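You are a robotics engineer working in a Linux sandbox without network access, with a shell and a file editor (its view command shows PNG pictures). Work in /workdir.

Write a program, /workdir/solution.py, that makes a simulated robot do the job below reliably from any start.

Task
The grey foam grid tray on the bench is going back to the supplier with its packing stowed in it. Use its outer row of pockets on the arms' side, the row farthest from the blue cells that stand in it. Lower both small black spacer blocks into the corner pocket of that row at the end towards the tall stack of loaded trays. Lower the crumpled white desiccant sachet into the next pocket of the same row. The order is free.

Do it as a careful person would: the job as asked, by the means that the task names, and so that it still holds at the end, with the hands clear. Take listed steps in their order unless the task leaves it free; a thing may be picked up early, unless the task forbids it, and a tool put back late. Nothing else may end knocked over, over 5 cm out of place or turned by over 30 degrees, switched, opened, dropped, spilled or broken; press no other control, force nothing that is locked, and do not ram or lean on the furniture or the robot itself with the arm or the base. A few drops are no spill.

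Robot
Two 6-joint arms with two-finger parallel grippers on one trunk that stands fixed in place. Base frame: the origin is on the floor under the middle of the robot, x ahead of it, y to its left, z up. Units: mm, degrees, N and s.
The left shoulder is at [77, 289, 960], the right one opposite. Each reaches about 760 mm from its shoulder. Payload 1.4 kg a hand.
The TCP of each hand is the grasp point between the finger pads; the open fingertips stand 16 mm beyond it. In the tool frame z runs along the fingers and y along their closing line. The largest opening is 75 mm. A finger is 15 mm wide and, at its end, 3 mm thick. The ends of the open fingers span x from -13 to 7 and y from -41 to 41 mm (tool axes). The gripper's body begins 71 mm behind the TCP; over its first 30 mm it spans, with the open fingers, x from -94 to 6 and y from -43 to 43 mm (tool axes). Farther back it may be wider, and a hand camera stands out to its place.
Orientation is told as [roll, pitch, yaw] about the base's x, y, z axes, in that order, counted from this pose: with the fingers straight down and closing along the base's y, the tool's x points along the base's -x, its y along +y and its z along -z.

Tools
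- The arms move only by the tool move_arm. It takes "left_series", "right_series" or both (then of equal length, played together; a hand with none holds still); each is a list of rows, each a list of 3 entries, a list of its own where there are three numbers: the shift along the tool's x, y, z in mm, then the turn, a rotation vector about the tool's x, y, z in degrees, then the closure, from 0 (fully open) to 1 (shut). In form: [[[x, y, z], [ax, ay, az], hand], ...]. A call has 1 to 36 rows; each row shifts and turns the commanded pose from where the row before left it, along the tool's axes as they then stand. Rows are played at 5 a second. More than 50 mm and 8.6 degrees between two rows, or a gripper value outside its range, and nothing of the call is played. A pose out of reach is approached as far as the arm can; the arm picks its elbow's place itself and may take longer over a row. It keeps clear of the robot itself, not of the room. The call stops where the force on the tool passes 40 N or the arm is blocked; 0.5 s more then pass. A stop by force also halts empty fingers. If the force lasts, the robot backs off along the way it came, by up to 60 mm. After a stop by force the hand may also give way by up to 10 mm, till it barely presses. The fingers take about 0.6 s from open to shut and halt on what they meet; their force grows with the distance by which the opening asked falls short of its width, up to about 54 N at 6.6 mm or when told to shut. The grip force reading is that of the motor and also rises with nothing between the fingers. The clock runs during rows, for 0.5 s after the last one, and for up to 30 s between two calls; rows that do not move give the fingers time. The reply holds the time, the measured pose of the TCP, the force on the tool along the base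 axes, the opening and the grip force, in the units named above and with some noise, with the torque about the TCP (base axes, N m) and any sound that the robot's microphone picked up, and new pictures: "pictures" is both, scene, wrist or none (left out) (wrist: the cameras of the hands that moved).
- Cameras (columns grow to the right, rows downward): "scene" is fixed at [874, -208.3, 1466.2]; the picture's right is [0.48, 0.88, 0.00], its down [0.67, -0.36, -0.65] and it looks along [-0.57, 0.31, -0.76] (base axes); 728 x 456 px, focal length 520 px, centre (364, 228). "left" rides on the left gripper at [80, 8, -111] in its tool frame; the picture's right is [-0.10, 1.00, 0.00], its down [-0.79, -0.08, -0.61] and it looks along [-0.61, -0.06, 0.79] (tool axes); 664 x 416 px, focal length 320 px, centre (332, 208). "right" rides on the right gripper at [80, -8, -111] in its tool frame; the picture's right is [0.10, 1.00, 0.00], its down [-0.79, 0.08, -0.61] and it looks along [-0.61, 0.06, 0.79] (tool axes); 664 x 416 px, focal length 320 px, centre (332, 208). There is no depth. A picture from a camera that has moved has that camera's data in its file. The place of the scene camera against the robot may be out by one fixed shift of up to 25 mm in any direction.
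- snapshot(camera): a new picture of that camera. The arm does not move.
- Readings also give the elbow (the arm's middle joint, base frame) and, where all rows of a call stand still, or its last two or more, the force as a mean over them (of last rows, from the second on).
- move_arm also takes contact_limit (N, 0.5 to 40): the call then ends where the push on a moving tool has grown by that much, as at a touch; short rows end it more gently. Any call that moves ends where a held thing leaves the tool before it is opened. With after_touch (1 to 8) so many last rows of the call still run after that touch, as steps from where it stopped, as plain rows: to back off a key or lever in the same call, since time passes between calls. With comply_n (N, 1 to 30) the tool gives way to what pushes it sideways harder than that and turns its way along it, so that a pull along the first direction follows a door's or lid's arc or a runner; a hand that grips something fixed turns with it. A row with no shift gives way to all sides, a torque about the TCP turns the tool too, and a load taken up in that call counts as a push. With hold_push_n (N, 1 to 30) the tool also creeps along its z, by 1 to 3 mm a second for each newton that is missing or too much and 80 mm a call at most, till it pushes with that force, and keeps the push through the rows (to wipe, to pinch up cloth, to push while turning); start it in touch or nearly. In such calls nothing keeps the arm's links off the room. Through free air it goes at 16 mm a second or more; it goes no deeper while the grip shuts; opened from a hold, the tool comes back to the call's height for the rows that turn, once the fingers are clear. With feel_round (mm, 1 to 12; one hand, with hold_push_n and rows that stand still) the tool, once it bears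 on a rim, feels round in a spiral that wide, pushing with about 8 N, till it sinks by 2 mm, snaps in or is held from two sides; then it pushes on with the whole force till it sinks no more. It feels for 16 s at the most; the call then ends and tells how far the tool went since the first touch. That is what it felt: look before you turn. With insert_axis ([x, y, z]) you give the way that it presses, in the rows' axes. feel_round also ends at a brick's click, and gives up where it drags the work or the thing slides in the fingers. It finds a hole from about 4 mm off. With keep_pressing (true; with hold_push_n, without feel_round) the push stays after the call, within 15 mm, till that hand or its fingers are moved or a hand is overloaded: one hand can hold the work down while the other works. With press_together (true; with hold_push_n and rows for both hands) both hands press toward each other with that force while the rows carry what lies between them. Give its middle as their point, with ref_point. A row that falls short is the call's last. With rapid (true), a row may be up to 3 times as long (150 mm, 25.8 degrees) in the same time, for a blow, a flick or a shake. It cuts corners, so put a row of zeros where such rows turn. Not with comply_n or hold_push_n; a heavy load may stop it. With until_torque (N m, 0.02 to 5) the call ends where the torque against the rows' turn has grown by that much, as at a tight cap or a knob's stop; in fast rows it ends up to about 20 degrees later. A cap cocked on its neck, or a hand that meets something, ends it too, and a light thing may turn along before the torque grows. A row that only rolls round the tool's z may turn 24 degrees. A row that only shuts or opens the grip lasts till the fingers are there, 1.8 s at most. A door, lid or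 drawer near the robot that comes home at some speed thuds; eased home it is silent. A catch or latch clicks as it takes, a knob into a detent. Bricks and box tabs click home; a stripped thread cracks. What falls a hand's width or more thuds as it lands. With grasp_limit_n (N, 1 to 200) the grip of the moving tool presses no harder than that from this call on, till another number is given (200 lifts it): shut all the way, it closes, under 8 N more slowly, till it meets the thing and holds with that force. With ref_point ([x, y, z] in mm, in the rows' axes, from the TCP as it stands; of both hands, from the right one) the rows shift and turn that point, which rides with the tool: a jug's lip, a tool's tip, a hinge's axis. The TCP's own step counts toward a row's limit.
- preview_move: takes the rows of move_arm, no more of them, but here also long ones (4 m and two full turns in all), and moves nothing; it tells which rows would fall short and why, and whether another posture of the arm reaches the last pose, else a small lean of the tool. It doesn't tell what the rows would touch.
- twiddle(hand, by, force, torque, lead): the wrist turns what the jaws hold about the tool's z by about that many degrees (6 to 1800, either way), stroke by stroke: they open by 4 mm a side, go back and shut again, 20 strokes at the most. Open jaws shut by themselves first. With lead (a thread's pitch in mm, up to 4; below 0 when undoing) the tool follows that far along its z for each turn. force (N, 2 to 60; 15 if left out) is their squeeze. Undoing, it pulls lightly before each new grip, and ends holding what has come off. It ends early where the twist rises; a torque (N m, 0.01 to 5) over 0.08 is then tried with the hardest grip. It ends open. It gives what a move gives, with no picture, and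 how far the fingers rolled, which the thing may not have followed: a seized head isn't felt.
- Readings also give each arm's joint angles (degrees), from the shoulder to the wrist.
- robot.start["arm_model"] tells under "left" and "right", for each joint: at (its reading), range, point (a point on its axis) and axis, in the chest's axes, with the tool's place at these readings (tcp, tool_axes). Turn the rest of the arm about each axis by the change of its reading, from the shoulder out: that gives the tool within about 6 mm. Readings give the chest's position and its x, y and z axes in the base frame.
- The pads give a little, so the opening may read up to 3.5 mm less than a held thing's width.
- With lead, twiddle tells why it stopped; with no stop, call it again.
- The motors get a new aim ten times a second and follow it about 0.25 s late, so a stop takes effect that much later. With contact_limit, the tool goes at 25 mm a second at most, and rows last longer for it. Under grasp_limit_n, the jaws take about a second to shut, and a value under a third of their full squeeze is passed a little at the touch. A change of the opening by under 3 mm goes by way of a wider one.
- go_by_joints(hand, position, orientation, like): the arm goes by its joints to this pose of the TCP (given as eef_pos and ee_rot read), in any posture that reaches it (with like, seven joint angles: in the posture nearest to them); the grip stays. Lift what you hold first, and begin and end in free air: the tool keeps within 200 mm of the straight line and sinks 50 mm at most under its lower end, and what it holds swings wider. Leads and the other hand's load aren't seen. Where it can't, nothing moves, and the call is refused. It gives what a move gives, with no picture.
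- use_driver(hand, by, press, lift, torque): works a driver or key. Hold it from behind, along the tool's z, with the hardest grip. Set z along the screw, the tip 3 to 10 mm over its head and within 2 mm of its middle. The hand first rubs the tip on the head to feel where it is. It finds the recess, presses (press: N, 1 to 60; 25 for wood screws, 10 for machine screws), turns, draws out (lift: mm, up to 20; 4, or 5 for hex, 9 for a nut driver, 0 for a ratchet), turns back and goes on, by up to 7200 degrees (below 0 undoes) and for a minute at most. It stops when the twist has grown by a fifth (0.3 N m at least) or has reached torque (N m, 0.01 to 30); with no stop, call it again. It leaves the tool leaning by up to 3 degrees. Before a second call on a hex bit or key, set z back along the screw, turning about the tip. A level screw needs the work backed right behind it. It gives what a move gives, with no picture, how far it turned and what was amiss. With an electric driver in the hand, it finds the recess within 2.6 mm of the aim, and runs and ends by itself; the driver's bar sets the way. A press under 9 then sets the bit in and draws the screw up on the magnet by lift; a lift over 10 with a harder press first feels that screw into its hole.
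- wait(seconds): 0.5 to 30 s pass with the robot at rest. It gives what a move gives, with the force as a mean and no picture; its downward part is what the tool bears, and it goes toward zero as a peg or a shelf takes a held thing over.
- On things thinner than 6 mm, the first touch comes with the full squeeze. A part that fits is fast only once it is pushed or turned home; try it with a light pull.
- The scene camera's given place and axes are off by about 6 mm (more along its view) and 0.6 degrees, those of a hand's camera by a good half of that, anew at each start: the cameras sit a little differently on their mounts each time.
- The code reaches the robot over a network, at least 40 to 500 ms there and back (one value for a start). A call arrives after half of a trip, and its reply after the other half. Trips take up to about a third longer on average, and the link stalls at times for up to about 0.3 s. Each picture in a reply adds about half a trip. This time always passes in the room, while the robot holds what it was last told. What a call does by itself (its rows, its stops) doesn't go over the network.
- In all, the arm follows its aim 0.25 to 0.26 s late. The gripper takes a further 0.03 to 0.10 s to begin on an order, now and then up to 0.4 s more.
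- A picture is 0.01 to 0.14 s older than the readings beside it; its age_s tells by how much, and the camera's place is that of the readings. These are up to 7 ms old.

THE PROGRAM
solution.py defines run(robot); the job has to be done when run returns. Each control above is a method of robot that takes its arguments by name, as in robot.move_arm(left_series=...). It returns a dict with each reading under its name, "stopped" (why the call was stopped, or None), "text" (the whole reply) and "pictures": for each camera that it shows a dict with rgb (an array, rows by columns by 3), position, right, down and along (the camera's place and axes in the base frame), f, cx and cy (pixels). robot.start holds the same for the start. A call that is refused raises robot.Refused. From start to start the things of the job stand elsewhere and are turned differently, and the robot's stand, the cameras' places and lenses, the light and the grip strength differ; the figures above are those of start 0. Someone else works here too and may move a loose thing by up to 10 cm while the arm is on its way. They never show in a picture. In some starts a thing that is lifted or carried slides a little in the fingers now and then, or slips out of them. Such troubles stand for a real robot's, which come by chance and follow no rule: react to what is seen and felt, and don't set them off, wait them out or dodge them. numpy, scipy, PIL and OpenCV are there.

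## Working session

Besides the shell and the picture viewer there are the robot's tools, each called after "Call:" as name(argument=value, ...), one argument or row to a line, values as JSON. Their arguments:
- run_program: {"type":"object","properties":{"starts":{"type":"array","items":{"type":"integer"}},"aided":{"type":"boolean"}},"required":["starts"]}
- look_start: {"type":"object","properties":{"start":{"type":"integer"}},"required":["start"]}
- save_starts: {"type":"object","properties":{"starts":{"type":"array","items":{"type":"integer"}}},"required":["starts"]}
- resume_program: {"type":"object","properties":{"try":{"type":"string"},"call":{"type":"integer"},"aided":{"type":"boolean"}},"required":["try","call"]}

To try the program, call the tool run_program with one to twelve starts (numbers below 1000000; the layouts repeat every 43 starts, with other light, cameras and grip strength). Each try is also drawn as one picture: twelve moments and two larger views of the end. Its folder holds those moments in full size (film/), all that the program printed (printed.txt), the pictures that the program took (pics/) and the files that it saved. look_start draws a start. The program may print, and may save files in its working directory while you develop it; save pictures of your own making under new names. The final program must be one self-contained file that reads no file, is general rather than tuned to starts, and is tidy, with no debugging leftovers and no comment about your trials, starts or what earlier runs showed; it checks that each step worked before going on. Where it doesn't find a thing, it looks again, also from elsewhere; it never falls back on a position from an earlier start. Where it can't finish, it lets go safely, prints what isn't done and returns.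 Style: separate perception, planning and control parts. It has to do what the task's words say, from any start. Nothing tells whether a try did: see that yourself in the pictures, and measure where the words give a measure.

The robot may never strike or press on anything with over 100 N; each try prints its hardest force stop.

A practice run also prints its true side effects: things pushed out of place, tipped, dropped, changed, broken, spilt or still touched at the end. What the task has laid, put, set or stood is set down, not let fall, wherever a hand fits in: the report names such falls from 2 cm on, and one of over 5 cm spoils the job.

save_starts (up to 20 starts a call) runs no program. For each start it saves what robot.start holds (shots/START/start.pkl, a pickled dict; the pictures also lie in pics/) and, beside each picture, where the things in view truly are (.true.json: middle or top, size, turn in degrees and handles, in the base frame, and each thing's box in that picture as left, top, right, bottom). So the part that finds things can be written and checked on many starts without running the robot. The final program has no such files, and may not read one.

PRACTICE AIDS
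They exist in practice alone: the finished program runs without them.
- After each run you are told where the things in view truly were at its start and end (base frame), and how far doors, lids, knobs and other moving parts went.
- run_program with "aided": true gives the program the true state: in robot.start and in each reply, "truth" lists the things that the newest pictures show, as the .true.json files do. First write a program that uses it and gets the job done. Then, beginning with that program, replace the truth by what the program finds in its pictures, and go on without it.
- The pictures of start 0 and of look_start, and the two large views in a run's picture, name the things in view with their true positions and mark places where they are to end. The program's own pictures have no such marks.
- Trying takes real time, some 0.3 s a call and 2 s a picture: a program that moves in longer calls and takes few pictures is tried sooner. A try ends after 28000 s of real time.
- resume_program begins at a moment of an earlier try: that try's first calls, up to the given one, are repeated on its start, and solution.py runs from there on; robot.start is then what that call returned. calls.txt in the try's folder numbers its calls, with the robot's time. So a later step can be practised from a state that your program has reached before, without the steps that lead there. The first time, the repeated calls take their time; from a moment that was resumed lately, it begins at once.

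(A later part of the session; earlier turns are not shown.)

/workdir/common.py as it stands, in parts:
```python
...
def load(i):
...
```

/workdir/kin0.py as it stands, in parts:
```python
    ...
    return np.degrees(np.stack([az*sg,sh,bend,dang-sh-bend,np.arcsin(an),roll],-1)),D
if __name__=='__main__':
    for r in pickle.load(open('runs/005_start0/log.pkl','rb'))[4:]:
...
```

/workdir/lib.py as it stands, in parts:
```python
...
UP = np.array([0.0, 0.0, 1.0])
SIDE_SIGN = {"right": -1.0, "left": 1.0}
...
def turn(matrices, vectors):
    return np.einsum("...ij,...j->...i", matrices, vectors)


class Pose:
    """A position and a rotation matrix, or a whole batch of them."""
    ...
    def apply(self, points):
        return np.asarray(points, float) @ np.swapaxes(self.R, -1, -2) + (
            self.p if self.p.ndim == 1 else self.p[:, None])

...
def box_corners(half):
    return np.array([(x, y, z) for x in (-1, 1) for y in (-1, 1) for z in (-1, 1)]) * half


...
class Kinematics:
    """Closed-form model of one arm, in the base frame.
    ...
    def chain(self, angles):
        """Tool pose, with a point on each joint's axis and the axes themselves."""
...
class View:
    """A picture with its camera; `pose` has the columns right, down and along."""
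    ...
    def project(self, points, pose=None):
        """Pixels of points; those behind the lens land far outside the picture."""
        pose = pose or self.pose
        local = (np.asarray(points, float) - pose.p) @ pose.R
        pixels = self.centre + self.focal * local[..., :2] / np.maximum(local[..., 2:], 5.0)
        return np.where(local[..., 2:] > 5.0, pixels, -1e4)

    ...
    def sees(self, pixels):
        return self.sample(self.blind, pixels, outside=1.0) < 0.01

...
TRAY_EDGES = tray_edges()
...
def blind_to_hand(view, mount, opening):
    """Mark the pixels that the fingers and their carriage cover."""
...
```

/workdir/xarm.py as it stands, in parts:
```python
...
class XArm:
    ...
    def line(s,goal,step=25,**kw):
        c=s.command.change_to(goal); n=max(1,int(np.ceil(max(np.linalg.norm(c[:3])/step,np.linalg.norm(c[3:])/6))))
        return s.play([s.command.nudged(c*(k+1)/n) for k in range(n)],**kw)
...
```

Call:
run_program(
  starts=[0,6],
)

```text
start 0: the program ran to its end; ended at 282 s after 177 calls; force stops 0; side effects: sachet was dropped, not set down; spacer was dropped, not set down; spacer was dropped, not set down; spacer block was let fall 8 cm into its place; spacer block was let fall 8 cm into its place; desiccant sachet was let fall 9 cm into its place; picture: runs/009_start0/film.png
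truly, at the start (base frame, mm): spacer block middle [437.0, -132.0, 713.0], turned -174.0 degrees; front row eighth pocket top [483.0, 35.0, 744.0], turned -90.0 degrees; spacer block middle [543.0, -148.0, 713.0], turned -160.0 degrees; desiccant sachet middle [642.0, -31.0, 827.0], turned -90.0 degrees; front row seventh pocket top [483.0, 160.0, 744.0], turned -90.0 degrees
truly, at the end (base frame, mm): spacer block middle [506.0, 39.0, 757.0], turned 88.0 degrees; front row eighth pocket top [483.0, 35.0, 744.0], turned -90.0 degrees; spacer block middle [429.0, 35.0, 757.0], turned 90.0 degrees; desiccant sachet middle [467.0, 147.0, 792.0], turned -91.0 degrees; front row seventh pocket top [483.0, 160.0, 744.0], turned -90.0 degrees
cer [-187.5 -167.9  -80.5] yaw -15 half [13.5 17.5] q 0.42 moved [-26.5  -1.9  -0. ]
   travel r to [ -49.7 -104.1  213.6] arch 0 miss [ 3.5  2.1  1.3  0.9 -0.5 -0.2] op 74.6 t 243.3
   fix r True [ 0.6 -0.5  1.   0.1 -0.  -0.1]
   look 24
   found ['spacer [  8.3 224.9  13.8] yaw 10 half [17.5 13.5] q 0.65'] 1.8s
   travel r to [-207.8 -386.   229. ] arch 0 miss [ 2.2 -0.8 -2.7  0.  -0.5  0.2] op 74.6 t 248.3
   travel l to [-18.2 226.3 132.3] arch 0 miss [-2.1  3.5  1.7 -0.1  0.4 -0.1] op 75.0 t 250.5
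   fix l True [-1.8 -0.2 -3.7 -0.4  0.3 -0.7]
   look 25
   refind spacer [ 15.3 231.4 -40.5] yaw -0 half [17.5 13.5] q 0.27 moved [  7.    6.5 -54.3]
   travel l to [-139.9   67.3  202.4] arch 0 miss [ 2.9 -2.3 -3.7  0.1  0.9 -0.1] op 75.0 t 253.0
   fix l True [-1.1 -1.1  0.   0.5  0.1  0.1]
   look 26
   found ['spacer [300.6  -2.3 -34.8] yaw -86 half [13.5 17.5] q 0.55'] 1.4s
   travel l to [-203.6  318.2  228.6] arch 0 miss [ 1.9 -1.  -1.2  0.9  0.3  0.7] op 75.0 t 257.0
   travel r to [  37.4 -195.   124. ] arch 0 miss [ 1.6 -0.5  4.2  0.7 -0.5  0.1] op 74.6 t 259.8
   fix r True [ 0.  -0.4  0.4  0.1  0.1 -0.3]
   look 27
   found ['spacer [184.6  92.9  13.4] yaw 14 half [17.5 13.5] q 0.50'] 1.5s
   travel r to [-148.9 -173.1   89.1] arch 0 miss [ 2.6  0.8 -3.5  0.1  0.1 -0.2] op 74.6 t 263.4
   fix r True [ 0.6 -0.8 -0.4 -0.1  0.  -0.2]
   look 28
   found ['spacer [-161.1 -173.2  -84.5] yaw -76 half [17.5 13.5] q 0.47'] 1.1s
   travel r to [-207.5 -386.5  228.8] arch 0 miss [ 3.3  5.7 -2.8  0.2 -0.1 -0.1] op 74.6 t 267.0
   travel l to [ 27.7  91.7 174.8] arch 0 miss [-2.4  1.5 -1.5 -0.   0.8  0.1] op 75.0 t 269.8
   fix l True [ 0.1  3.  -1.4 -0.1 -0.3 -0. ]
   look 29
   found ['spacer [288.1 124.1 -40.3] yaw -88 half [17.5 13.5] q 0.55'] 1.2s
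   travel l to [-108.4  206.5  197. ] arch 0 miss [ 2.7 -0.1 -5.4  0.6  0.4  0.1] op 75.0 t 273.2
   fix l True [-2.2 -2.3  0.1 -0.2 -0.2 -0.4]
   look 30
   found ['spacer [303.2 122.  -34.8] yaw -90 half [13.5 17.5] q 0.54'] 1.3s
   travel l to [-206.1  317.6  228.6] arch 0 miss [ 5.1  3.  -2.7  0.7  0.2  0.6] op 75.0 t 276.5
   travel r to [-102.8 -295.   133. ] arch 0 miss [-0.5  1.7  0.7  0.6 -0.4  0. ] op 74.6 t 278.3
   fix r True [ 0.7  0.6  1.4  0.3 -0.2 -0.2]
   look 31
   found ['spacer [-108.6 -283.8  -84.7] yaw -3 half [17.5 13.5] q 0.54'] 1.8s
PLAN None  0.0s
   travel r to [-206.7 -386.5  229.8] arch 0 miss [ 2.   1.9 -1.6  0.3 -0.6  0. ] op 74.6 t 281.9
Not stowed: 1 of 2 spacer block
cpu 32

start 6: the program ran to its end; ended at 160 s after 116 calls; force stops 0; side effects: none; picture: runs/009_start6/film.png
truly, at the start (base frame, mm): spacer block middle [435.0, -110.0, 713.0], turned 112.0 degrees; front row eighth pocket top [533.0, 174.0, 744.0], turned -90.0 degrees; spacer block middle [594.0, -54.0, 713.0], turned 28.0 degrees; desiccant sachet middle [692.0, 107.0, 827.0], turned -90.0 degrees; front row seventh pocket top [533.0, 298.0, 744.0], turned -90.0 degrees
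truly, at the end (base frame, mm): spacer block middle [435.0, -110.0, 713.0], turned 112.0 degrees; front row eighth pocket top [533.0, 174.0, 744.0], turned -90.0 degrees; spacer block middle [594.0, -54.0, 713.0], turned 28.0 degrees; desiccant sachet middle [523.0, 298.0, 792.0], turned -88.0 degrees; front row seventh pocket top [533.0, 298.0, 744.0], turned -90.0 degrees
tool got
   slide l to [ 56.9 -66.7  76.1] miss [-1.6 -0.6 -1.7  0.2  0.3 -0.2] lag [ 0.8  1.8 -4.5] F [ 7.9 -2.1 -2.4] op 74.9 t 115.0
PLAN ('left', 'desicc [159.  -66.5  28.5] yaw 0 half [25.  47.5] q 0.00', 4.4) [-14.  12.  59.   0.   0.  14. -11.   0. -10.   0.  -0.  -3.   1.   1.] 0.9s
   travel l to [ 56.4 -66.6  74.3] arch 0 miss [-1.2 -0.1 -1.1  0.3  0.3 -0.3] op 74.9 t 116.9
   fix l True [ 0.1  0.6 -0.1 -0.  -0.1  0.1]
   look 15
   refind desicc [159.  -66.5  28.5] yaw 0 half [25.  47.5] q 0.66 moved [0. 0. 0.]
   slide l to [ 57.1 -66.5  71.6] miss [ 0.9 -0.9  4.4 -0.3 -0.5 -0.1] lag [-1.1 -0.2  5.5] F [-4.5  2.6  1.5] op 74.9 t 119.4
   slide l to [104.2 -66.5  55. ] miss [ 0.1 -0.   0.7 -0.2  0.1 -0.1] lag [-1.2 -1.1  6.4] F [-4.9  1.5 -1.2] op 74.9 t 122.9
   fix l True [ 0.1 -0.2  0.5  0.  -0.2 -0. ]
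   look 16
   refind desicc [159.  -66.5  28.5] yaw 0 half [25.  47.5] q 0.70 moved [0. 0. 0.]
   slide l to [118.4 -66.5  50. ] miss [ 0.7 -0.4  0.3  0.1 -0.  -0.1] lag [-0.3 -3.2  7.4] F [-3.9  0.5  0.6] op 74.9 t 125.3
   slide l to [146.7 -66.5  40.1] miss [-0.3 -0.   0.7 -0.1 -0.2  0.2] lag [-0.7 -2.4  8.3] F [-7.3  3.3  0.5] op 74.9 t 127.9
   shut 30.5 15.9
   slide l to [146.7 -66.6  87.1] miss [ 0.8 -0.1  1.3 -0.  -0.1 -0.2] lag [ -3.    0.2 -14.6] F [ 3.  -2.1 -1.9] op 29.0 t 137.3
   place [ -9.8 125.   -3.4] [ 0.6  3.4 -0. ]
   travel l to [-21.1 124.9  97. ] arch 0 miss [-0.8 -0.9 -4.3 -0.3  1.2  0.1] op 29.0 t 141.1
   fix l True [-0.1  0.3 -1.  -0.1  0.2  0.3]
   look 17
   in hand [0. 0. 0. 0. 0. 0.] q 0.00
   place [ -9.8 125.   -3.4] [ 0.6  3.4 -0. ]
   slide l to [-21.1 124.9  91. ] miss [-1.4 -0.2  0.   0.1  0.2 -0. ] lag [-2.  -1.1 -4.4] F [-0.4 -0.7 -1. ] op 29.0 t 142.4
   slide l to [-21.3 124.9  25.4] miss [-0.7  0.4 -0.3  0.1 -0.1  0. ] lag [-0.2 -0.4  4.4] F [-0.3  0.   3.2] op 29.0 t 147.5
   slide l to [-21.4 124.9   9. ] miss [ 0.1  0.1 -0.9  0.1  0.1  0.1] lag [ 0.2 -0.3  3.5] F [ 0.  -0.1  2.8] op 29.0 t 148.8
   open 57.0 57.1
   slide l to [-21.1 124.9  91. ] miss [ 0.9  0.  -0.1  0.1  0.  -0.1] lag [-2.2 -0.1 -5.5] F [ 0.5  0.3 -2.8] op 57.1 t 154.5
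   travel l to [-80.4 130.6 147.9] arch 0 miss [-1.7 -0.5  3.3  0.1 -0.4 -0.2] op 74.9 t 157.5
   fix l True [-1.6  0.5  0.7 -0.2 -0.2  0. ]
   look 18
   refind desicc [ -9.7 125.1  -6.5] yaw 0 half [25.  47.5] q 0.82 moved [0. 0. 0.]
   travel l to [-256.1  176.2  229.6] arch 0 miss [2.  0.8 1.  0.2 0.  0.2] op 74.9 t 159.7
Not stowed: 2 of 2 spacer block
cpu 22
```

```bash
cd /workdir; head -c 7000 runs/009_start0/printed.txt; echo ......; head -c 4000 runs/009_start6/printed.txt
```

```text
TRAY 4 [487.6  42.2 798. ]
   fix r True [ 7.6 -6.5 -6.3 -3.2  2.1  2.9]
   fix l True [-5.1  4.3 -2.1 -0.2 -3.1 -2.6]
   fix r True [ 0.8 -1.8  3.  -1.   0.1 -0.4]
   travel r to [-172.3 -198.5  199. ] arch 0 miss [ 1.4 -0.3 -1.4 -0.6  0.5 -0.1] op 75.0 t 11.6
   fix r True [-2.8  1.8 -3.1 -0.2  0.4 -0. ]
   look 0
   found ['desicc [159.  -66.5  28.5] yaw 0 half [25.  47.5] q 0.95'] 0.1s
   found ['spacer [ -48.7 -169.8  -84.9] yaw -84 half [17.5 13.5] q 1.00', 'spacer [  58.6 -187.3  -85.2] yaw -69 half [17.5 13.5] q 0.92'] 1.8s
PLAN ('right', 'desicc [159.  -66.5  28.5] yaw 0 half [25.  47.5] q 0.00', 4.5) [-12.  12.  59.   0.  -0.  14. -13.  -0. -12.   1.  -0.   1.   2.   2.] 0.7s
   travel r to [ 57.1 -66.6  70.4] arch 0 miss [-0.3 -0.1  6.8  0.2  0.1 -0.1] op 75.0 t 17.6
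   fix r True [ 2.5  2.8 -1.9  0.   0.4  0.6]
   look 1
   refind desicc [159.  -66.5  28.5] yaw 0 half [25.  47.5] q 0.86 moved [0. 0. 0.]
   slide r to [ 57.2 -66.5  70.1] miss [-1.4 -2.  -5.3 -0.3  0.2  0.1] lag [ 0.7 -0.2  1.7] F [-4.3 -4.2  1.4] op 75.0 t 20.2
   slide r to [104.8 -66.5  54.9] miss [ 1.7 -0.4  0.  -0.1 -0.   0.1] lag [1.2 0.1 4.9] F [-2.9 -1.6  0.3] op 75.0 t 24.6
   fix r True [-0.5  1.7  0.2 -0.   0.   0.1]
   look 2
   refind desicc [159.  -66.5  28.5] yaw 0 half [25.  47.5] q 0.83 moved [0. 0. 0.]
   slide r to [119.1 -66.5  50.4] miss [ 0.7  0.4  1.  -0.1  0.1  0.2] lag [-0.3 -0.2  6. ] F [-5.7 -3.9  1.5] op 75.0 t 27.0
   slide r to [147.7 -66.5  41.2] miss [ 0.8  0.3  0.2  0.3 -0.1 -0.2] lag [-0.1  0.7  5.8] F [-6.8 -2.9  1.2] op 75.0 t 29.6
   shut 32.3 13.0
   slide r to [147.7 -66.4  88.2] miss [ 0.6  0.4  5.4  0.1 -0.1  0.1] lag [-2.1 -3.3 -9.5] F [-1.8 -2.1 -2. ] op 29.8 t 37.8
   place [-11.3 124.9  -4.4] [ 0.4  2.3 -0. ]
   travel r to [-22.  124.8  96.8] arch 2 miss [-0.1  2.2  3.2  0.4  0.1  0.6] op 29.8 t 41.5
   fix r True [ 2.8  3.3 -3.4 -0.6  0.1  0.7]
   look 3
   in hand [0. 0. 0. 0. 0. 0.] q 0.00
   place [-11.2 124.2  -4.5] [-0.7  2.1 -0. ]
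   slide r to [-21.4 124.3  90.6] miss [-0.6 -1.9 -6.5 -0.5  0.4 -0.2] lag [-0.7 -1.4 -9.8] F [ 0.  -0.3 -1.6] op 29.8 t 43.7
      STOP stopped in row 5 (right hand): the force on the tool changed by as much as was asked; the commanded pose now lies on the row's line, as far along as the tool got F [-0.3, -1.4, -0.4] op 29.8 at [-22.2 121.8  49.9]
Setting down was interrupted: stopped in row 5 (right hand): the force on the tool changed by as much as was asked; the commanded pose now lies on the row's line, as far along as the tool got
   slide r to [-21.4 124.3  90.6] miss [-0.4 -0.6 -0.9 -0.4  0.1 -0.1] lag [  0.   -0.9 -10.9] F [ 2.9  3.5 -2.3] op 29.8 t 50.1
   fix r True [ 0.   0.  -1.2 -0.1  0.   0. ]
   look 4
   in hand [0. 0. 0. 0. 0. 0.] q 0.00
   place [-11.2 125.   -4.5] [ 0.6  2.2 -0.1]
   slide r to [-21.6 124.8  90.7] miss [-0.8  1.   1.5  0.1  0.   0.3] lag [ 0.   0.9 -3.4] F [ 3.2  6.4 -0.6] op 29.8 t 52.4
      STOP stopped in row 4 (right hand): the force on the tool changed by as much as was asked; the commanded pose now lies on the row's line, as far along as the tool got F [-3.5, -6.6, -0.8] op 29.8 at [-23.1 123.2  27.9]
Setting down was interrupted: stopped in row 4 (right hand): the force on the tool changed by as much as was asked; the commanded pose now lies on the row's line, as far along as the tool got
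   slide r to [-21.6 124.8  90.7] miss [ 1.1  0.6  3.9  0.5 -0.2 -0.1] lag [-0.7  1.6 -4.5] F [ 2.4  3.7 -1.4] op 29.8 t 61.9
   fix r True [-0.7  1.2 -0.1  0.  -0.   0.2]
   look 5
   in hand [0. 0. 0. 0. 0. 0.] q 0.00
   place [-11.2 125.1  -4.4] [ 0.8  2.2 -0. ]
   slide r to [-21.9 124.9  90.7] miss [-0.6 -1.7  2.  -0.2  0.2 -0.3] lag [-0.7  0.2 -0.9] F [-2.1 -3.3 -2.6] op 29.8 t 64.2
      STOP stopped in row 5 (right hand): the force on the tool changed by as much as was asked; the commanded pose now lies on the row's line, as far along as the tool got F [-1.1, -1.6, -1.9] op 29.8 at [-22.8 122.3  51.3]
Setting down was interrupted: stopped in row 5 (right hand): the force on the tool changed by as much as was asked; the commanded pose now lies on the row's line, as far along as the tool got
   slide r to [-21.9 124.9  90.7] miss [ 1.2  1.6  5.2  0.  -0.1  0.1] lag [-0.2  1.  -8.4] F [ 2.7  4.2 -1.5] op 29.8 t 70.6
Setback: the desiccant sachet does not go into its pocket
   travel r to [-172.3 -198.5  199. ] arch 0 miss [ 5.8  2.3 -0.7  0.3 -0.7  0.1] op 74.6 t 73.8
   fix r True [-0.5  0.1 -0.8 -0.1  0.  -0.5]
   look 6
   found ['desicc [ -6.  112.6  -6.5] yaw 0 half [25.  47.5] q 0.84'] 0.1s
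PLAN ('right', 'spacer [ -48.7 -169.8  -84.9] yaw 96 half [17.5 13.5] q 0.00', 1.4) [-1. 13. 23. -0.  0. 11. -1.  2. 38.  1.  1.  5.  1.  6.] 1.3s
   travel r to [ -43.5 -221.6   45. ] arch 0 miss [ 0.8  1.5  5.4 -0.3 -0.8  0. ] op 74.6 t 80.8
   fix r True [ 3.8  2.9  2.2  0.6 -0.4  1.4]
   look 7
   refind spacer [ -46.7 -167.3  -87.5] yaw 96 half [17.5 13.5] q 1.00 moved [ 2.   2.5 -2.6]
   slide r to [ -42.  -220.4   45. ] miss [-0.7  0.5 -3.4  0.2  0.3 -0.1] lag [3.9 3.1 3.4] F [1.4 0.2 0.5] op 56.8 t 83.9
   slide r to [ -45.1 -186.3  -32.7] miss [-1.1  0.4 -1.5 -0.3  0.4 -0.1] lag [3.3 4.3 5.4] F [1.4 0.5 0.1] op 55.7 t 90.7
   fix r True [ 0.  -0.1  0.7 -0.  -0.  -0. ]
   look 8
   refind spacer [ -49.1 -163.5  -91.9] yaw 96 half [17.5 13.5] q 0.92 moved [-2.4  3.8 -4.4]
   slide r to [ -48.  -176.5  -50.8] miss [-0.2 -0.1 -1.2  0.1 -0.2 -0. ] lag [6.5 2.6 5.5] F [ 0.  -1.3  1.7] op 55.7 t 93.2
   slide r to [ -49.1 -164.4  -78.3] miss [ 2.1  0.4 -0.3  0.2 -0.3 -0.1] lag [6.1 2.4 5.5] F [1.2 0.6 0.4] op 55.7 t 97.7
   shut 34.6 32.0
   slide r to [ -49.4 -166.3   51. ] miss [-0.4 -0.2 -0.5  0.  -0.2  0. ] lag [-1.7 -1.4 -8.1] F [ 0.6  0.4 -2.7] op 34.6 t 107.3
   place [ 37.8   0.4 -37.6] [ 0.4 -4.6  0.6]
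   travel r to [29.6  0.3 63.9] arch 2 miss [-0.5  0.9  3.   0.7  0.1  0.4] op 34.6 t 112.7
   fix r True [ 2.3  0.   0.4 -0.1 -0.  -0.1]
   look 9
   in hand [ 1.1  0.2  1.5  0.1 -5.1  0.1] q 0.81
   place [ 37.9   4.3 -35.6] [ 5.4 -5.6  0.1]
   slide r to [28.2  2.6 61.8] miss [-0.3  0.3 -5.6 -0.1  0.2 -0.1] lag [-1.2  2.6 -0.7] F [ 9.9  8.3 -0.3] op 34.6 t 115.2
      STOP stopped in row 3 (right hand): the force on the tool changed by as much as was asked; the commanded pose now lies on the row's line, as far along as the tool got F [-0.9, -0.9, 0.2] op 34.6 at [30.8  1.6 23.5]
Setting down was interrupted: stopped in row 3 (right hand): the force on the tool changed by as much as was asked; the commanded pose now lies on the row's line, as far along as the tool got
   slide r to [28.2  2.6 61.8] miss [-0.3 -1.5 -0.9 -0.2  0.4  0.1] lag [ 1.1 -2.5 -9.1] F [ 2.9  2.8 -1.4] op 34.6 t 120.8
   fix r True [-0.3  0.3 -1.  -0.1  0.1 -0. ]
   look 10
   in hand [0. 0. 0. 0. 0. 0.] q 0.81
   place [ 37.8   4.2 -35.6] [ 5.3 -5.6  0. ]
   slide r to [27.6  2.6 61.7] miss [-0.3 -0.2  0.7  0.1  0.2 -0.1] lag [ 0.8 -2.7 -8.5] F [ 4.7  3.7 -0.3] op 34.6 t 122.1
      STOP stopped in row 3......
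TRAY 4 [530.9 174.1 798. ]
   fix r True [ -0.1 -11.2  -0.2   0.7  -5.   -5.3]
   fix l True [-4.1 12.9 -1.3 -0.2 -0.7  2.8]
   fix r True [-9.5 -2.2 -2.2 -0.4  0.3 -1.6]
   travel r to [-194.6 -200.8  184.3] arch 0 miss [-3.1 -2.5  2.   0.4  0.5 -0.2] op 74.9 t 9.6
   fix r True [-0.8  0.2  0.1  0.1 -0.4 -0.3]
   look 0
   found ['desicc [159.  -66.5  28.5] yaw 0 half [25.  47.5] q 0.96'] 0.1s
   found ['spacer [  58.6 -229.6  -85. ] yaw -62 half [17.5 13.5] q 0.97', 'spacer [ -99.2 -285.1  -85.2] yaw 21 half [17.5 13.5] q 0.93'] 1.7s
PLAN ('left', 'desicc [159.  -66.5  28.5] yaw 0 half [25.  47.5] q 0.00', 4.6) [-10.  15.  53.   0.  -0.  14.  17.  -0.  -4.  -0.  -1.  -3.  -0.   0.] 0.9s
   travel r to [-260.2 -521.   228.3] arch 0 miss [ 2.6 -1.5  0.4 -0.4 -0.4 -0.2] op 74.9 t 15.2
   travel l to [ 93.9 -66.4 120.4] arch 0 miss [ 0.4  0.4  7.1 -0.1 -0.5 -0.2] op 74.9 t 18.8
   fix l True [ 0.2  0.2 -4.1  0.4  0.8 -0.3]
   look 1
   refind desicc [159.  -66.5  28.5] yaw 0 half [25.  47.5] q 0.71 moved [0. 0. 0.]
   slide l to [ 93.7 -66.4 120. ] miss [ 1.   0.1  0.3 -0.2 -0.1  0. ] lag [1.5 0.5 7.4] F [0.3 0.4 0.7] op 74.9 t 20.4
      STOP stopped in row 2 (left hand): the force on the tool changed by as much as was asked; the commanded pose now lies on the row's line, as far along as the tool got F [1.1, -0.6, -0.3] op 74.9 at [ 94.7 -65.2 112.5]
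Setback: stopped in row 2 (left hand): the force on the tool changed by as much as was asked; the commanded pose now lies on the row's line, as far along as the tool got
   slide l to [ 93.7 -66.4 120. ] miss [ 0.3  0.5  1.8 -0.1 -0.   0. ] lag [ 0.1  1.5 -4.3] F [ 2.7 -0.5 -1.4] op 74.9 t 23.5
PLAN ('left', 'desicc [159.  -66.5  28.5] yaw 0 half [25.  47.5] q 0.00', 4.3) [-13.  11.  59.  -0.   0.  13. -10.  -0.  -8.  -0.   1.  -4.  -1.   1.] 0.9s
   travel l to [ 57.2 -66.6  74.9] arch 7 miss [ 3.3  0.9 11.6 -1.  -1.1  0.1] op 74.9 t 26.1
   fix l True [ 1.6  0.   0.5 -0.  -0.1  0.1]
   look 2
   refind desicc [159.  -66.5  28.5] yaw 0 half [25.  47.5] q 0.78 moved [0. 0. 0.]
   slide l to [ 57.3 -66.4  75.4] miss [ 0.7 -0.3  0.9  0.1 -0.4  0.1] lag [ 4.3  0.4 12.3] F [0.  0.9 0.3] op 74.9 t 27.9
      STOP stopped in row 4 (left hand): the force on the tool changed by as much as was asked; the commanded pose now lies on the row's line, as far along as the tool got F [1.6, -0.4, -1.7] op 74.9 at [ 70.2 -70.   64.4]
Setback: stopped in row 4 (left hand): the force on the tool changed by as much as was asked; the commanded pose now lies on the row's line, as far along as the tool got
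   slide l to [ 57.3 -66.4  75.4] miss [-0.2  0.4 -1.2 -0.1  0.1  0. ] lag [ 0.8  2.  -4.7] F [ 4.1 -0.7 -2. ] op 74.9 t 31.8
PLAN ('left', 'desicc [159.  -66.5  28.5] yaw 0 half [25.  47.5] q 0.00', 4.6) [-14.  10.  56.   0.   0.  14. -12.  -0.  -4.  -1.   1.  -5.  -1.   5.] 0.9s
   travel l to [ 56.6 -66.6  74.2] arch 0 miss [-1.1  2.5 -1.   0.3  0.2  0.1] op 74.9 t 33.7
   fix l True [-0.  -0.5 -0.9  0.1 -0.  -0.1]
   look 3
   refind desicc [159.  -66.5  28.5] yaw 0 half [25.  47.5] q 0.82 moved [0. 0. 0.]
   slide l to [ 57.2 -66.5  73.6] miss [ 0.2  0.2 -1.  -0.2  0.  -0.1] lag [ 0.9  2.2 -0.3] F [ 3.4 -0.8 -0.2] op 74.9 t 36.2
      STOP stopped in row 2 (left hand): the force on the tool changed by as much as was asked; the commanded pose now lies on the row's line, as far along as the tool got F [2.5, -1.1, 0.6] op 74.9 at [ 60.  -65.6  73.4]
Setback: stopped in row 2 (left hand): the force on the tool changed by as much as was asked; the commanded pose now lies on the row's line, as far along as the tool got
   slide l to [ 57.2 -66.5  73.6] miss [-0.7  1.1 -4.1  0.1  0.4 -0. ] lag [-1.3  1.7 -8.3] F [ 1.5 -0.1 -2. ] op 74.9 t 39.6
PLAN ('left', 'desicc [159.  -66.5  28.5] yaw 0 half [25.  47.5] q 0.00', 4.4) [-15.  12.  59.   0.   0.  13.  -8.  -0.  -7.   1.   0.  -4.  -0.   1.] 0.8s
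   travel l to [ 56.9 -66.7  77.3] arch 0 miss [-0.8  1.2 -7.1  0.1  1.  -0.2] op 74.9 t 41.5
   fix l True [-
```

View /workdir/runs/009_start0/film.png

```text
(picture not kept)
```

```bash
cd /workdir; cat > t_lag.py <<'E'
from lib import *
import pickle,sys,glob
np.set_printoptions(suppress=True,linewidth=200,precision=2)
K=Kinematics('right')
def grav(q):
    tool,pts,ax=K.chain(q)
    hand=tool.p+turn(tool.R,np.array([-35,0,-110.]))
    t1=np.einsum('nij,nij->ni',np.cross(hand[:,None]-pts,-UP),ax)
    fore=(pts[:,2]+pts[:,3])/2
    t2=np.einsum('nij,nij->ni',np.cross(fore[:,None]-pts,-UP),ax)*(np.arange(6)<3)
    return t1/100,t2/100
for f in sys.argv[1:]:
    M=pickle.load(open(f+'/log.pkl','rb'))['moves']
    for side in SIDE_SIGN:
        m=[x for x in M if x['side']==side and 'contact_limit' not in x['o'] or x['side']==side and np.abs(x['path'][-1]-x['read']).max()<4]
        if len(m)<15: continue
        cmd=np.array([x['path'][-1] for x in m]); rd=np.array([x['read'] for x in m]); r0=np.array([x['before'][1] for x in m]); c0=np.array([x['before'][0] for x in m])
        lag=cmd-rd; t1,t2=grav(rd); mv=rd-r0
        print(f,side,len(m))
        for j in range(6):
            k=np.abs(mv[:,j])>0.4
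            if k.sum()<8: continue
            A=np.stack([np.sign(mv[k,j]),t1[k,j],t2[k,j],np.ones(k.sum()),np.sign(mv[k,j])*np.abs(t1[k,j])],1)
            c=np.linalg.lstsq(A,lag[k,j],rcond=1e-3)[0]; r=lag[k,j]-A@c
            print('  j',j,k.sum(),'sd',lag[k,j].std().round(2),'coef',c,'res',r.std().round(2),np.median(abs(r)).round(2),' up/down',np.median(lag[k&(mv[:,j]>0),j]).round(2),np.median(lag[k&(mv[:,j]<0),j]).round(2))
E
python t_lag.py runs/009_start0 runs/009_start6; python - <<'E'
import pickle,numpy as np
np.set_printoptions(suppress=True,linewidth=200,precision=2)
M=pickle.load(open('/workdir/runs/009_start0/log.pkl','rb'))['moves']
for x in M[3:40]:
    print('%5.1f'%x['t'],len(x['path']),'dc',(x['path'][-1]-x['before'][0])[:5],'dr',(x['read']-x['before'][1])[:5],'lag',(x['path'][-1]-x['read'])[:5],'G' if x['o'] else '')
E
```

```text
runs/009_start0 right 136
  j 0 50 sd 0.28 coef [ 0.18  0.    0.   -0.05  0.  ] res 0.21 0.1  up/down 0.12 -0.17
  j 1 86 sd 0.86 coef [-0.16 -0.06  0.    0.15  0.22] res 0.33 0.2  up/down 0.79 -0.92
  j 2 110 sd 0.74 coef [-0.47  0.26 -0.18 -0.26  0.29] res 0.64 0.46  up/down 0.54 -0.19
  j 3 112 sd 0.9 coef [ 0.19 -1.18 -0.    0.41  0.61] res 0.71 0.39  up/down 0.34 -0.11
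  j 4 36 sd 0.36 coef [ 0.24  0.03  0.   -0.09  0.57] res 0.22 0.15  up/down 0.25 -0.45
  j 5 53 sd 0.35 coef [ 0.28  2.15 -0.    0.05 -8.34] res 0.27 0.16  up/down 0.28 -0.13
runs/009_start6 left 86
  j 0 24 sd 0.28 coef [ 0.27  0.    0.   -0.05  0.  ] res 0.13 0.08  up/down 0.22 -0.36
  j 1 50 sd 0.99 coef [-0.03  0.53 -0.44 -0.9   0.17] res 0.53 0.21  up/down 1.11 -0.55
  j 2 62 sd 0.72 coef [-0.45 -0.46  0.83  0.32  0.31] res 0.47 0.28  up/down 0.36 -0.67
  j 3 62 sd 0.6 coef [-0.42 -0.3   0.    0.07  0.86] res 0.43 0.29  up/down 0.08 -0.52
  j 4 24 sd 0.4 coef [ 1.24  9.83 -0.    1.12 -8.68] res 0.23 0.15  up/down 0.57 -0.23
  j 5 20 sd 0.34 coef [  0.27 -15.14   0.    -0.09  15.14] res 0.17 0.09  up/down 0.28 -0.33
 11.6 4 dc [-15.39 -14.73  19.82 -10.11   4.51] dr [-15.07 -14.02  19.11  -9.28   3.81] lag [ 0.02 -0.9   0.67 -0.49  0.29] 
 17.6 13 dc [  9.17  33.75   2.51 -80.61 -26.2 ] dr [  9.17  32.02   2.68 -79.66 -25.89] lag [ 0.01  0.83  0.5  -1.44 -0.02] 
 19.1 2 dc [ 0.31  0.02  2.56 -3.89 -1.32] dr [ 0.19  0.33  2.18 -4.23 -0.88] lag [ 0.13  0.52  0.88 -1.11 -0.45] 
 20.2 2 dc [ 0.12 -0.31  0.38  0.33 -0.44] dr [ 0.05 -0.01  1.15 -0.51 -0.42] lag [ 0.19  0.22  0.11 -0.27 -0.46] 
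 21.8 4 dc [-1.79  4.3  -5.96  0.94  1.45] dr [-1.23  3.67 -5.03  0.26  0.49] lag [-0.36  0.85 -0.82  0.41  0.49] G
 23.6 4 dc [-2.2   5.13 -7.55  2.17  2.29] dr [-2.38  5.37 -7.92  2.12  2.25] lag [-0.19  0.61 -0.45  0.46  0.54] G
 24.6 2 dc [ 0.18 -0.24  0.37  0.06  0.05] dr [ 0.03 -0.02  0.01  0.09  0.17] lag [-0.04  0.39 -0.09  0.43  0.42] G
 26.0 3 dc [-0.98  2.59 -3.48  0.64  0.7 ] dr [-0.95  2.13 -2.78  0.54  0.83] lag [-0.08  0.86 -0.79  0.53  0.29] G
 27.0 2 dc [-0.04  0.47 -0.7   0.1  -0.13] dr [-0.09  0.52 -1.15  0.6   0.08] lag [-0.03  0.81 -0.34  0.03  0.08] G
 28.3 3 dc [-0.87  2.97 -4.16  0.9   0.61] dr [-0.76  2.94 -3.84  0.52  0.43] lag [-0.14  0.83 -0.66  0.4   0.26] G
 29.6 3 dc [-0.94  3.11 -4.82  1.51  0.77] dr [-0.98  3.25 -5.07  1.55  0.79] lag [-0.11  0.7  -0.41  0.37  0.24] G
 33.6 6 dc [0. 0. 0. 0. 0.] dr [-0.12  0.07 -0.24  0.5   0.08] lag [ 0.01  0.63 -0.18 -0.13  0.16] G
 35.0 4 dc [ 0.08 -2.49 -1.11  3.47 -0.05] dr [ 0.09 -0.62 -0.46  2.79 -0.1 ] lag [-0.   -1.24 -0.83  0.55  0.2 ] 
 36.8 6 dc [ 0.07 -4.03 -2.33  4.41 -0.01] dr [-0.08 -4.44 -2.28  4.84  0.16] lag [ 0.14 -0.82 -0.88  0.11  0.03] 
 37.8 2 dc [ 0.15  0.42 -0.06 -0.44 -0.17] dr [ 0.13  0.06 -0.61  0.3  -0.06] lag [ 0.16 -0.47 -0.33 -0.63 -0.08] 
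 41.5 15 dc [ 27.94   9.02 -21.    30.23 -19.28] dr [ 28.09   8.4  -21.75  29.69 -18.75] lag [ 0.01  0.15  0.42 -0.08 -0.61] 
 42.8 2 dc [ 0.2  -0.4   2.13 -0.64 -1.52] dr [ 0.13  0.13  2.18 -0.38 -1.48] lag [ 0.09 -0.38  0.37 -0.34 -0.65] 
 43.7 2 dc [ 0.08 -0.54 -0.05 -0.26 -0.04] dr [ 0.02 -0.11  0.33 -0.28 -0.06] lag [ 0.14 -0.81 -0.01 -0.32 -0.64] 
 45.1 3 dc [ 0.03  1.    2.76 -4.04 -0.  ] dr [ 0.19  0.19  1.68 -2.95 -0.42] lag [-0.02 -0.    1.07 -1.4  -0.22] G
 47.1 5 dc [-0.13  2.15  3.21 -4.84  0.41] dr [-0.14  1.52  3.18 -3.92  0.06] lag [-0.01  0.62  1.09 -2.32  0.13] G
 48.5 4 dc [-0.   -1.25 -2.3   3.3   0.18] dr [-0.03 -0.22 -2.31  2.98  0.18] lag [ 0.03 -1.03  0.01  0.31  0.01] 
 50.1 5 dc [ 0.03 -1.92 -2.94  3.9   0.19] dr [ 0.07 -1.68 -3.27  4.38 -0.01] lag [-0.01 -1.27  0.35 -0.17  0.22] 
 51.5 2 dc [-0.18 -1.16  1.87 -1.76  0.84] dr [-0.26 -1.52  1.39 -1.49  1.08] lag [ 0.06 -0.91  0.83 -0.43 -0.03] 
 52.4 2 dc [ 0.08  0.36  0.48 -0.27 -0.24] dr [ 0.16  0.09  0.68 -0.46 -0.04] lag [-0.01 -0.65  0.63 -0.24 -0.23] 
 54.0 4 dc [-0.01  1.2   2.88 -4.01 -0.07] dr [ 0.05  0.12  3.05 -3.92 -0.1 ] lag [-0.08  0.43  0.46 -0.33 -0.21] G
 55.9 5 dc [-0.08  2.69  1.96 -3.77 -0.05] dr [-0.07  1.91  2.41 -4.05  0.05] lag [-0.1   1.22  0.02 -0.06 -0.31] G
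 57.6 4 dc [-0.03  2.75  1.04 -3.11 -0.17] dr [-0.05  2.6   0.17 -1.08  0.  ] lag [-0.07  1.37  0.89 -2.08 -0.48] G
 59.2 5 dc [-0.01 -2.54 -2.26  4.33 -0.08] dr [ 0.09 -1.1  -2.61  4.42 -0.17] lag [-0.09 -1.44  0.35 -0.1   0.09] 
 61.0 6 dc [-0.1  -3.27 -3.22  4.82  0.01] dr [ 0.03 -3.5  -3.67  5.35  0.04] lag [-0.22 -1.21  0.8  -0.63  0.06] 
 61.9 2 dc [-0.13  0.23  0.45 -0.53 -0.03] dr [-0.2   0.01  0.16 -0.46  0.01] lag [-0.15 -0.98  1.09 -0.69  0.03] 
 63.2 2 dc [-0.02  0.02  0.65 -0.21 -0.03] dr [-0.03 -0.18  0.87 -0.64 -0.12] lag [-0.14 -0.78  0.87 -0.26  0.12] 
 64.2 2 dc [ 0.01  0.2  -0.22  0.44  0.1 ] dr [-0.01  0.01 -0.51  1.42  0.  ] lag [-0.11 -0.59  1.16 -1.24  0.22] 
 65.8 4 dc [ 0.02  1.18  3.03 -4.42  0.03] dr [-0.12  0.15  2.55 -4.02  0.02] lag [ 0.02  0.44  1.65 -1.64  0.23] G
 67.9 5 dc [ 0.15  2.65  2.75 -4.47  0.04] dr [ 0.1   2.17  2.61 -3.35 -0.01] lag [ 0.07  0.92  1.8  -2.76  0.28] G
 69.5 5 dc [ 0.04 -2.13 -4.86  6.38  0.09] dr [ 0.13 -1.23 -3.87  5.43  0.1 ] lag [-0.09 -0.9  -0.98  0.96 -0.01] 
 70.6 3 dc [-0.09 -0.9  -0.98  0.96 -0.01] dr [-0.1  -0.61 -2.63  2.1  -0.04] lag [-0.08 -1.2   0.67 -0.19  0.02] 
 73.8 13 dc [-31.44 -52.28  42.11  41.57  41.83] dr [-31.6  -52.85  42.29  40.46  41.81] lag [ 0.09 -0.63  0.49  0.92  0.04] 
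```

```bash
cd /workdir; cat > lv.py <<'E'
from lib import *
import pickle,sys
def getview(l):
    v=View(l['pic'],Pose(*l['pose'])); blind_to_hand(v,Pose(*l['mount']),l['opening']); return v
def draw(l,n):
    v=getview(l); im=np.clip(255*(v.rgb[...,::-1]/255)**0.75,0,255).astype(np.uint8).copy()
    for e,h in zip(TRAY_EDGES.middle,TRAY_EDGES.half):
        p=v.project(e)
        if v.sees(p[None])[0] and e[0]<330 and e[1]<300: cv2.circle(im,tuple(np.round(p-.5).astype(int)),1,(0,255,0),-1)
    for k,(tag,name,p,R,half,q) in enumerate(l['fits']):
        c=v.project(Pose(p,R).apply(box_corners(half)))
        if (c>-9e3).all():
            for a in range(8):
                for b in (1,2,4):
                    if a&b==0: cv2.line(im,tuple(np.round((c[a]-.5)*8).astype(int)),tuple(np.round((c[a|b]-.5)*8).astype(int)),(0,0,255) if q<.6 else (0,255,255),1,cv2.LINE_AA,3)
        cv2.putText(im,'%s %.2f'%(tag,q),(500,395-18*k),0,.55,(0,255,255),1)
    cv2.putText(im,'%s %s'%(n,l['side']),(5,405),0,.7,(0,255,255),2)
    return im
if __name__=='__main__':
    ims=[]
    for a in sys.argv[1:]:
        if not a.isdigit(): L=pickle.load(open(f'runs/{a}/log.pkl','rb'))['looks']; name=a; continue
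        ims.append(draw(L[int(a)],name[-7:]+':'+a))
    while len(ims)%3: ims.append(ims[0]*0)
    cv2.imwrite('v/a.png',np.vstack([np.hstack(ims[i:i+3]) for i in range(0,len(ims),3)]))
E
grep -E "look|refind|in hand|found|fix" runs/009_start0/printed.txt | sed -n 30,85p | cut -c1-150; python lv.py 009_start0 7 8 9 10 13 14 15 16 17 20 21 22
```

```text
   look 8
   refind spacer [ -49.1 -163.5  -91.9] yaw 96 half [17.5 13.5] q 0.92 moved [-2.4  3.8 -4.4]
   fix r True [ 2.3  0.   0.4 -0.1 -0.  -0.1]
   look 9
   in hand [ 1.1  0.2  1.5  0.1 -5.1  0.1] q 0.81
   fix r True [-0.3  0.3 -1.  -0.1  0.1 -0. ]
   look 10
   in hand [0. 0. 0. 0. 0. 0.] q 0.81
   fix r True [ 0.3 -0.4  0.2  0.1 -0.  -0.1]
   look 11
   in hand [0. 0. 0. 0. 0. 0.] q 0.81
   fix r True [-1.7  0.5 -1.4 -0.1 -0.1 -0.1]
   look 12
   found ['spacer [ 21.6   0.7 -40.5] yaw -2 half [17.5 13.5] q 0.75'] 1.9s
   fix r True [-0.  -1.2  2.9 -0.2 -0.1 -0.2]
   look 13
   refind spacer [ 21.7   2.  -41.4] yaw -0 half [17.5 13.5] q 0.77 moved [ 0.   1.3 -0.9]
   fix r True [ 0.5  1.5  2.5  0.3 -0.   0. ]
   look 14
   refind spacer [  57.3 -184.3  -87.1] yaw 110 half [17.5 13.5] q 1.00 moved [-1.3  2.9 -1.9]
   fix r False [0. 0. 0. 0. 0. 0.]
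   look 15
   refind spacer [  57.3 -184.3  -87.1] yaw 110 half [17.5 13.5] q -0.37 moved [0. 0. 0.]
   fix r True [-0.5 -0.9 -1.3 -0.1 -0.  -0.4]
   look 16
   found ['spacer [  -4.5 -189.8  -85.1] yaw -62 half [17.5 13.5] q 0.92'] 1.8s
   fix r True [ 1.8  2.   1.5  0.2 -0.1  0.1]
   look 17
   refind spacer [  -4.9 -187.5  -87.3] yaw 118 half [17.5 13.5] q 1.00 moved [-0.4  2.3 -2.2]
   fix r False [0. 0. 0. 0. 0. 0.]
   look 18
   refind spacer [  -8.2 -183.4  -92.9] yaw 118 half [17.5 13.5] q 1.00 moved [-3.3  4.2 -5.6]
   fix r True [ 0.4 -0.3 -0.4 -0.2  0.  -0.2]
   look 19
   in hand [0. 0. 0. 0. 0. 0.] q 0.00
   fix r True [-0.4  0.6 -0.6 -0.1 -0.   0.1]
   look 20
   in hand [0. 0. 0. 0. 0. 0.] q 0.00
   fix r True [-0.2  0.2  0.6  0.  -0.1  0. ]
   look 21
   in hand [0. 0. 0. 0. 0. 0.] q 0.00
   fix r True [-0.9  0.2 -0.7 -0.1 -0.  -0. ]
   look 22
   found ['spacer [-161.  -166.1  -80.5] yaw -90 half [13.5 17.5] q 0.67'] 1.8s
   fix r False [0. 0. 0. 0. 0. 0.]
   look 23
   refind spacer [-187.5 -167.9  -80.5] yaw -15 half [13.5 17.5] q 0.42 moved [-26.5  -1.9  -0. ]
   fix r True [ 0.6 -0.5  1.   0.1 -0.  -0.1]
   look 24
   found ['spacer [  8.3 224.9  13.8] yaw 10 half [17.5 13.5] q 0.65'] 1.8s
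   fix l True [-1.8 -0.2 -3.7 -0.4  0.3 -0.7]
   look 25
   refind spacer [ 15.3 231.4 -40.5] yaw -0 half [17.5 13.5] q 0.27 moved [  7.    6.5 -54.3]
   fix l True [-1.1 -1.1  0.   0.5  0.1  0.1]
   look 26
   found ['spacer [300.6  -2.3 -34.8] yaw -86 half [13.5 17.5] q 0.55'] 1.4s
```

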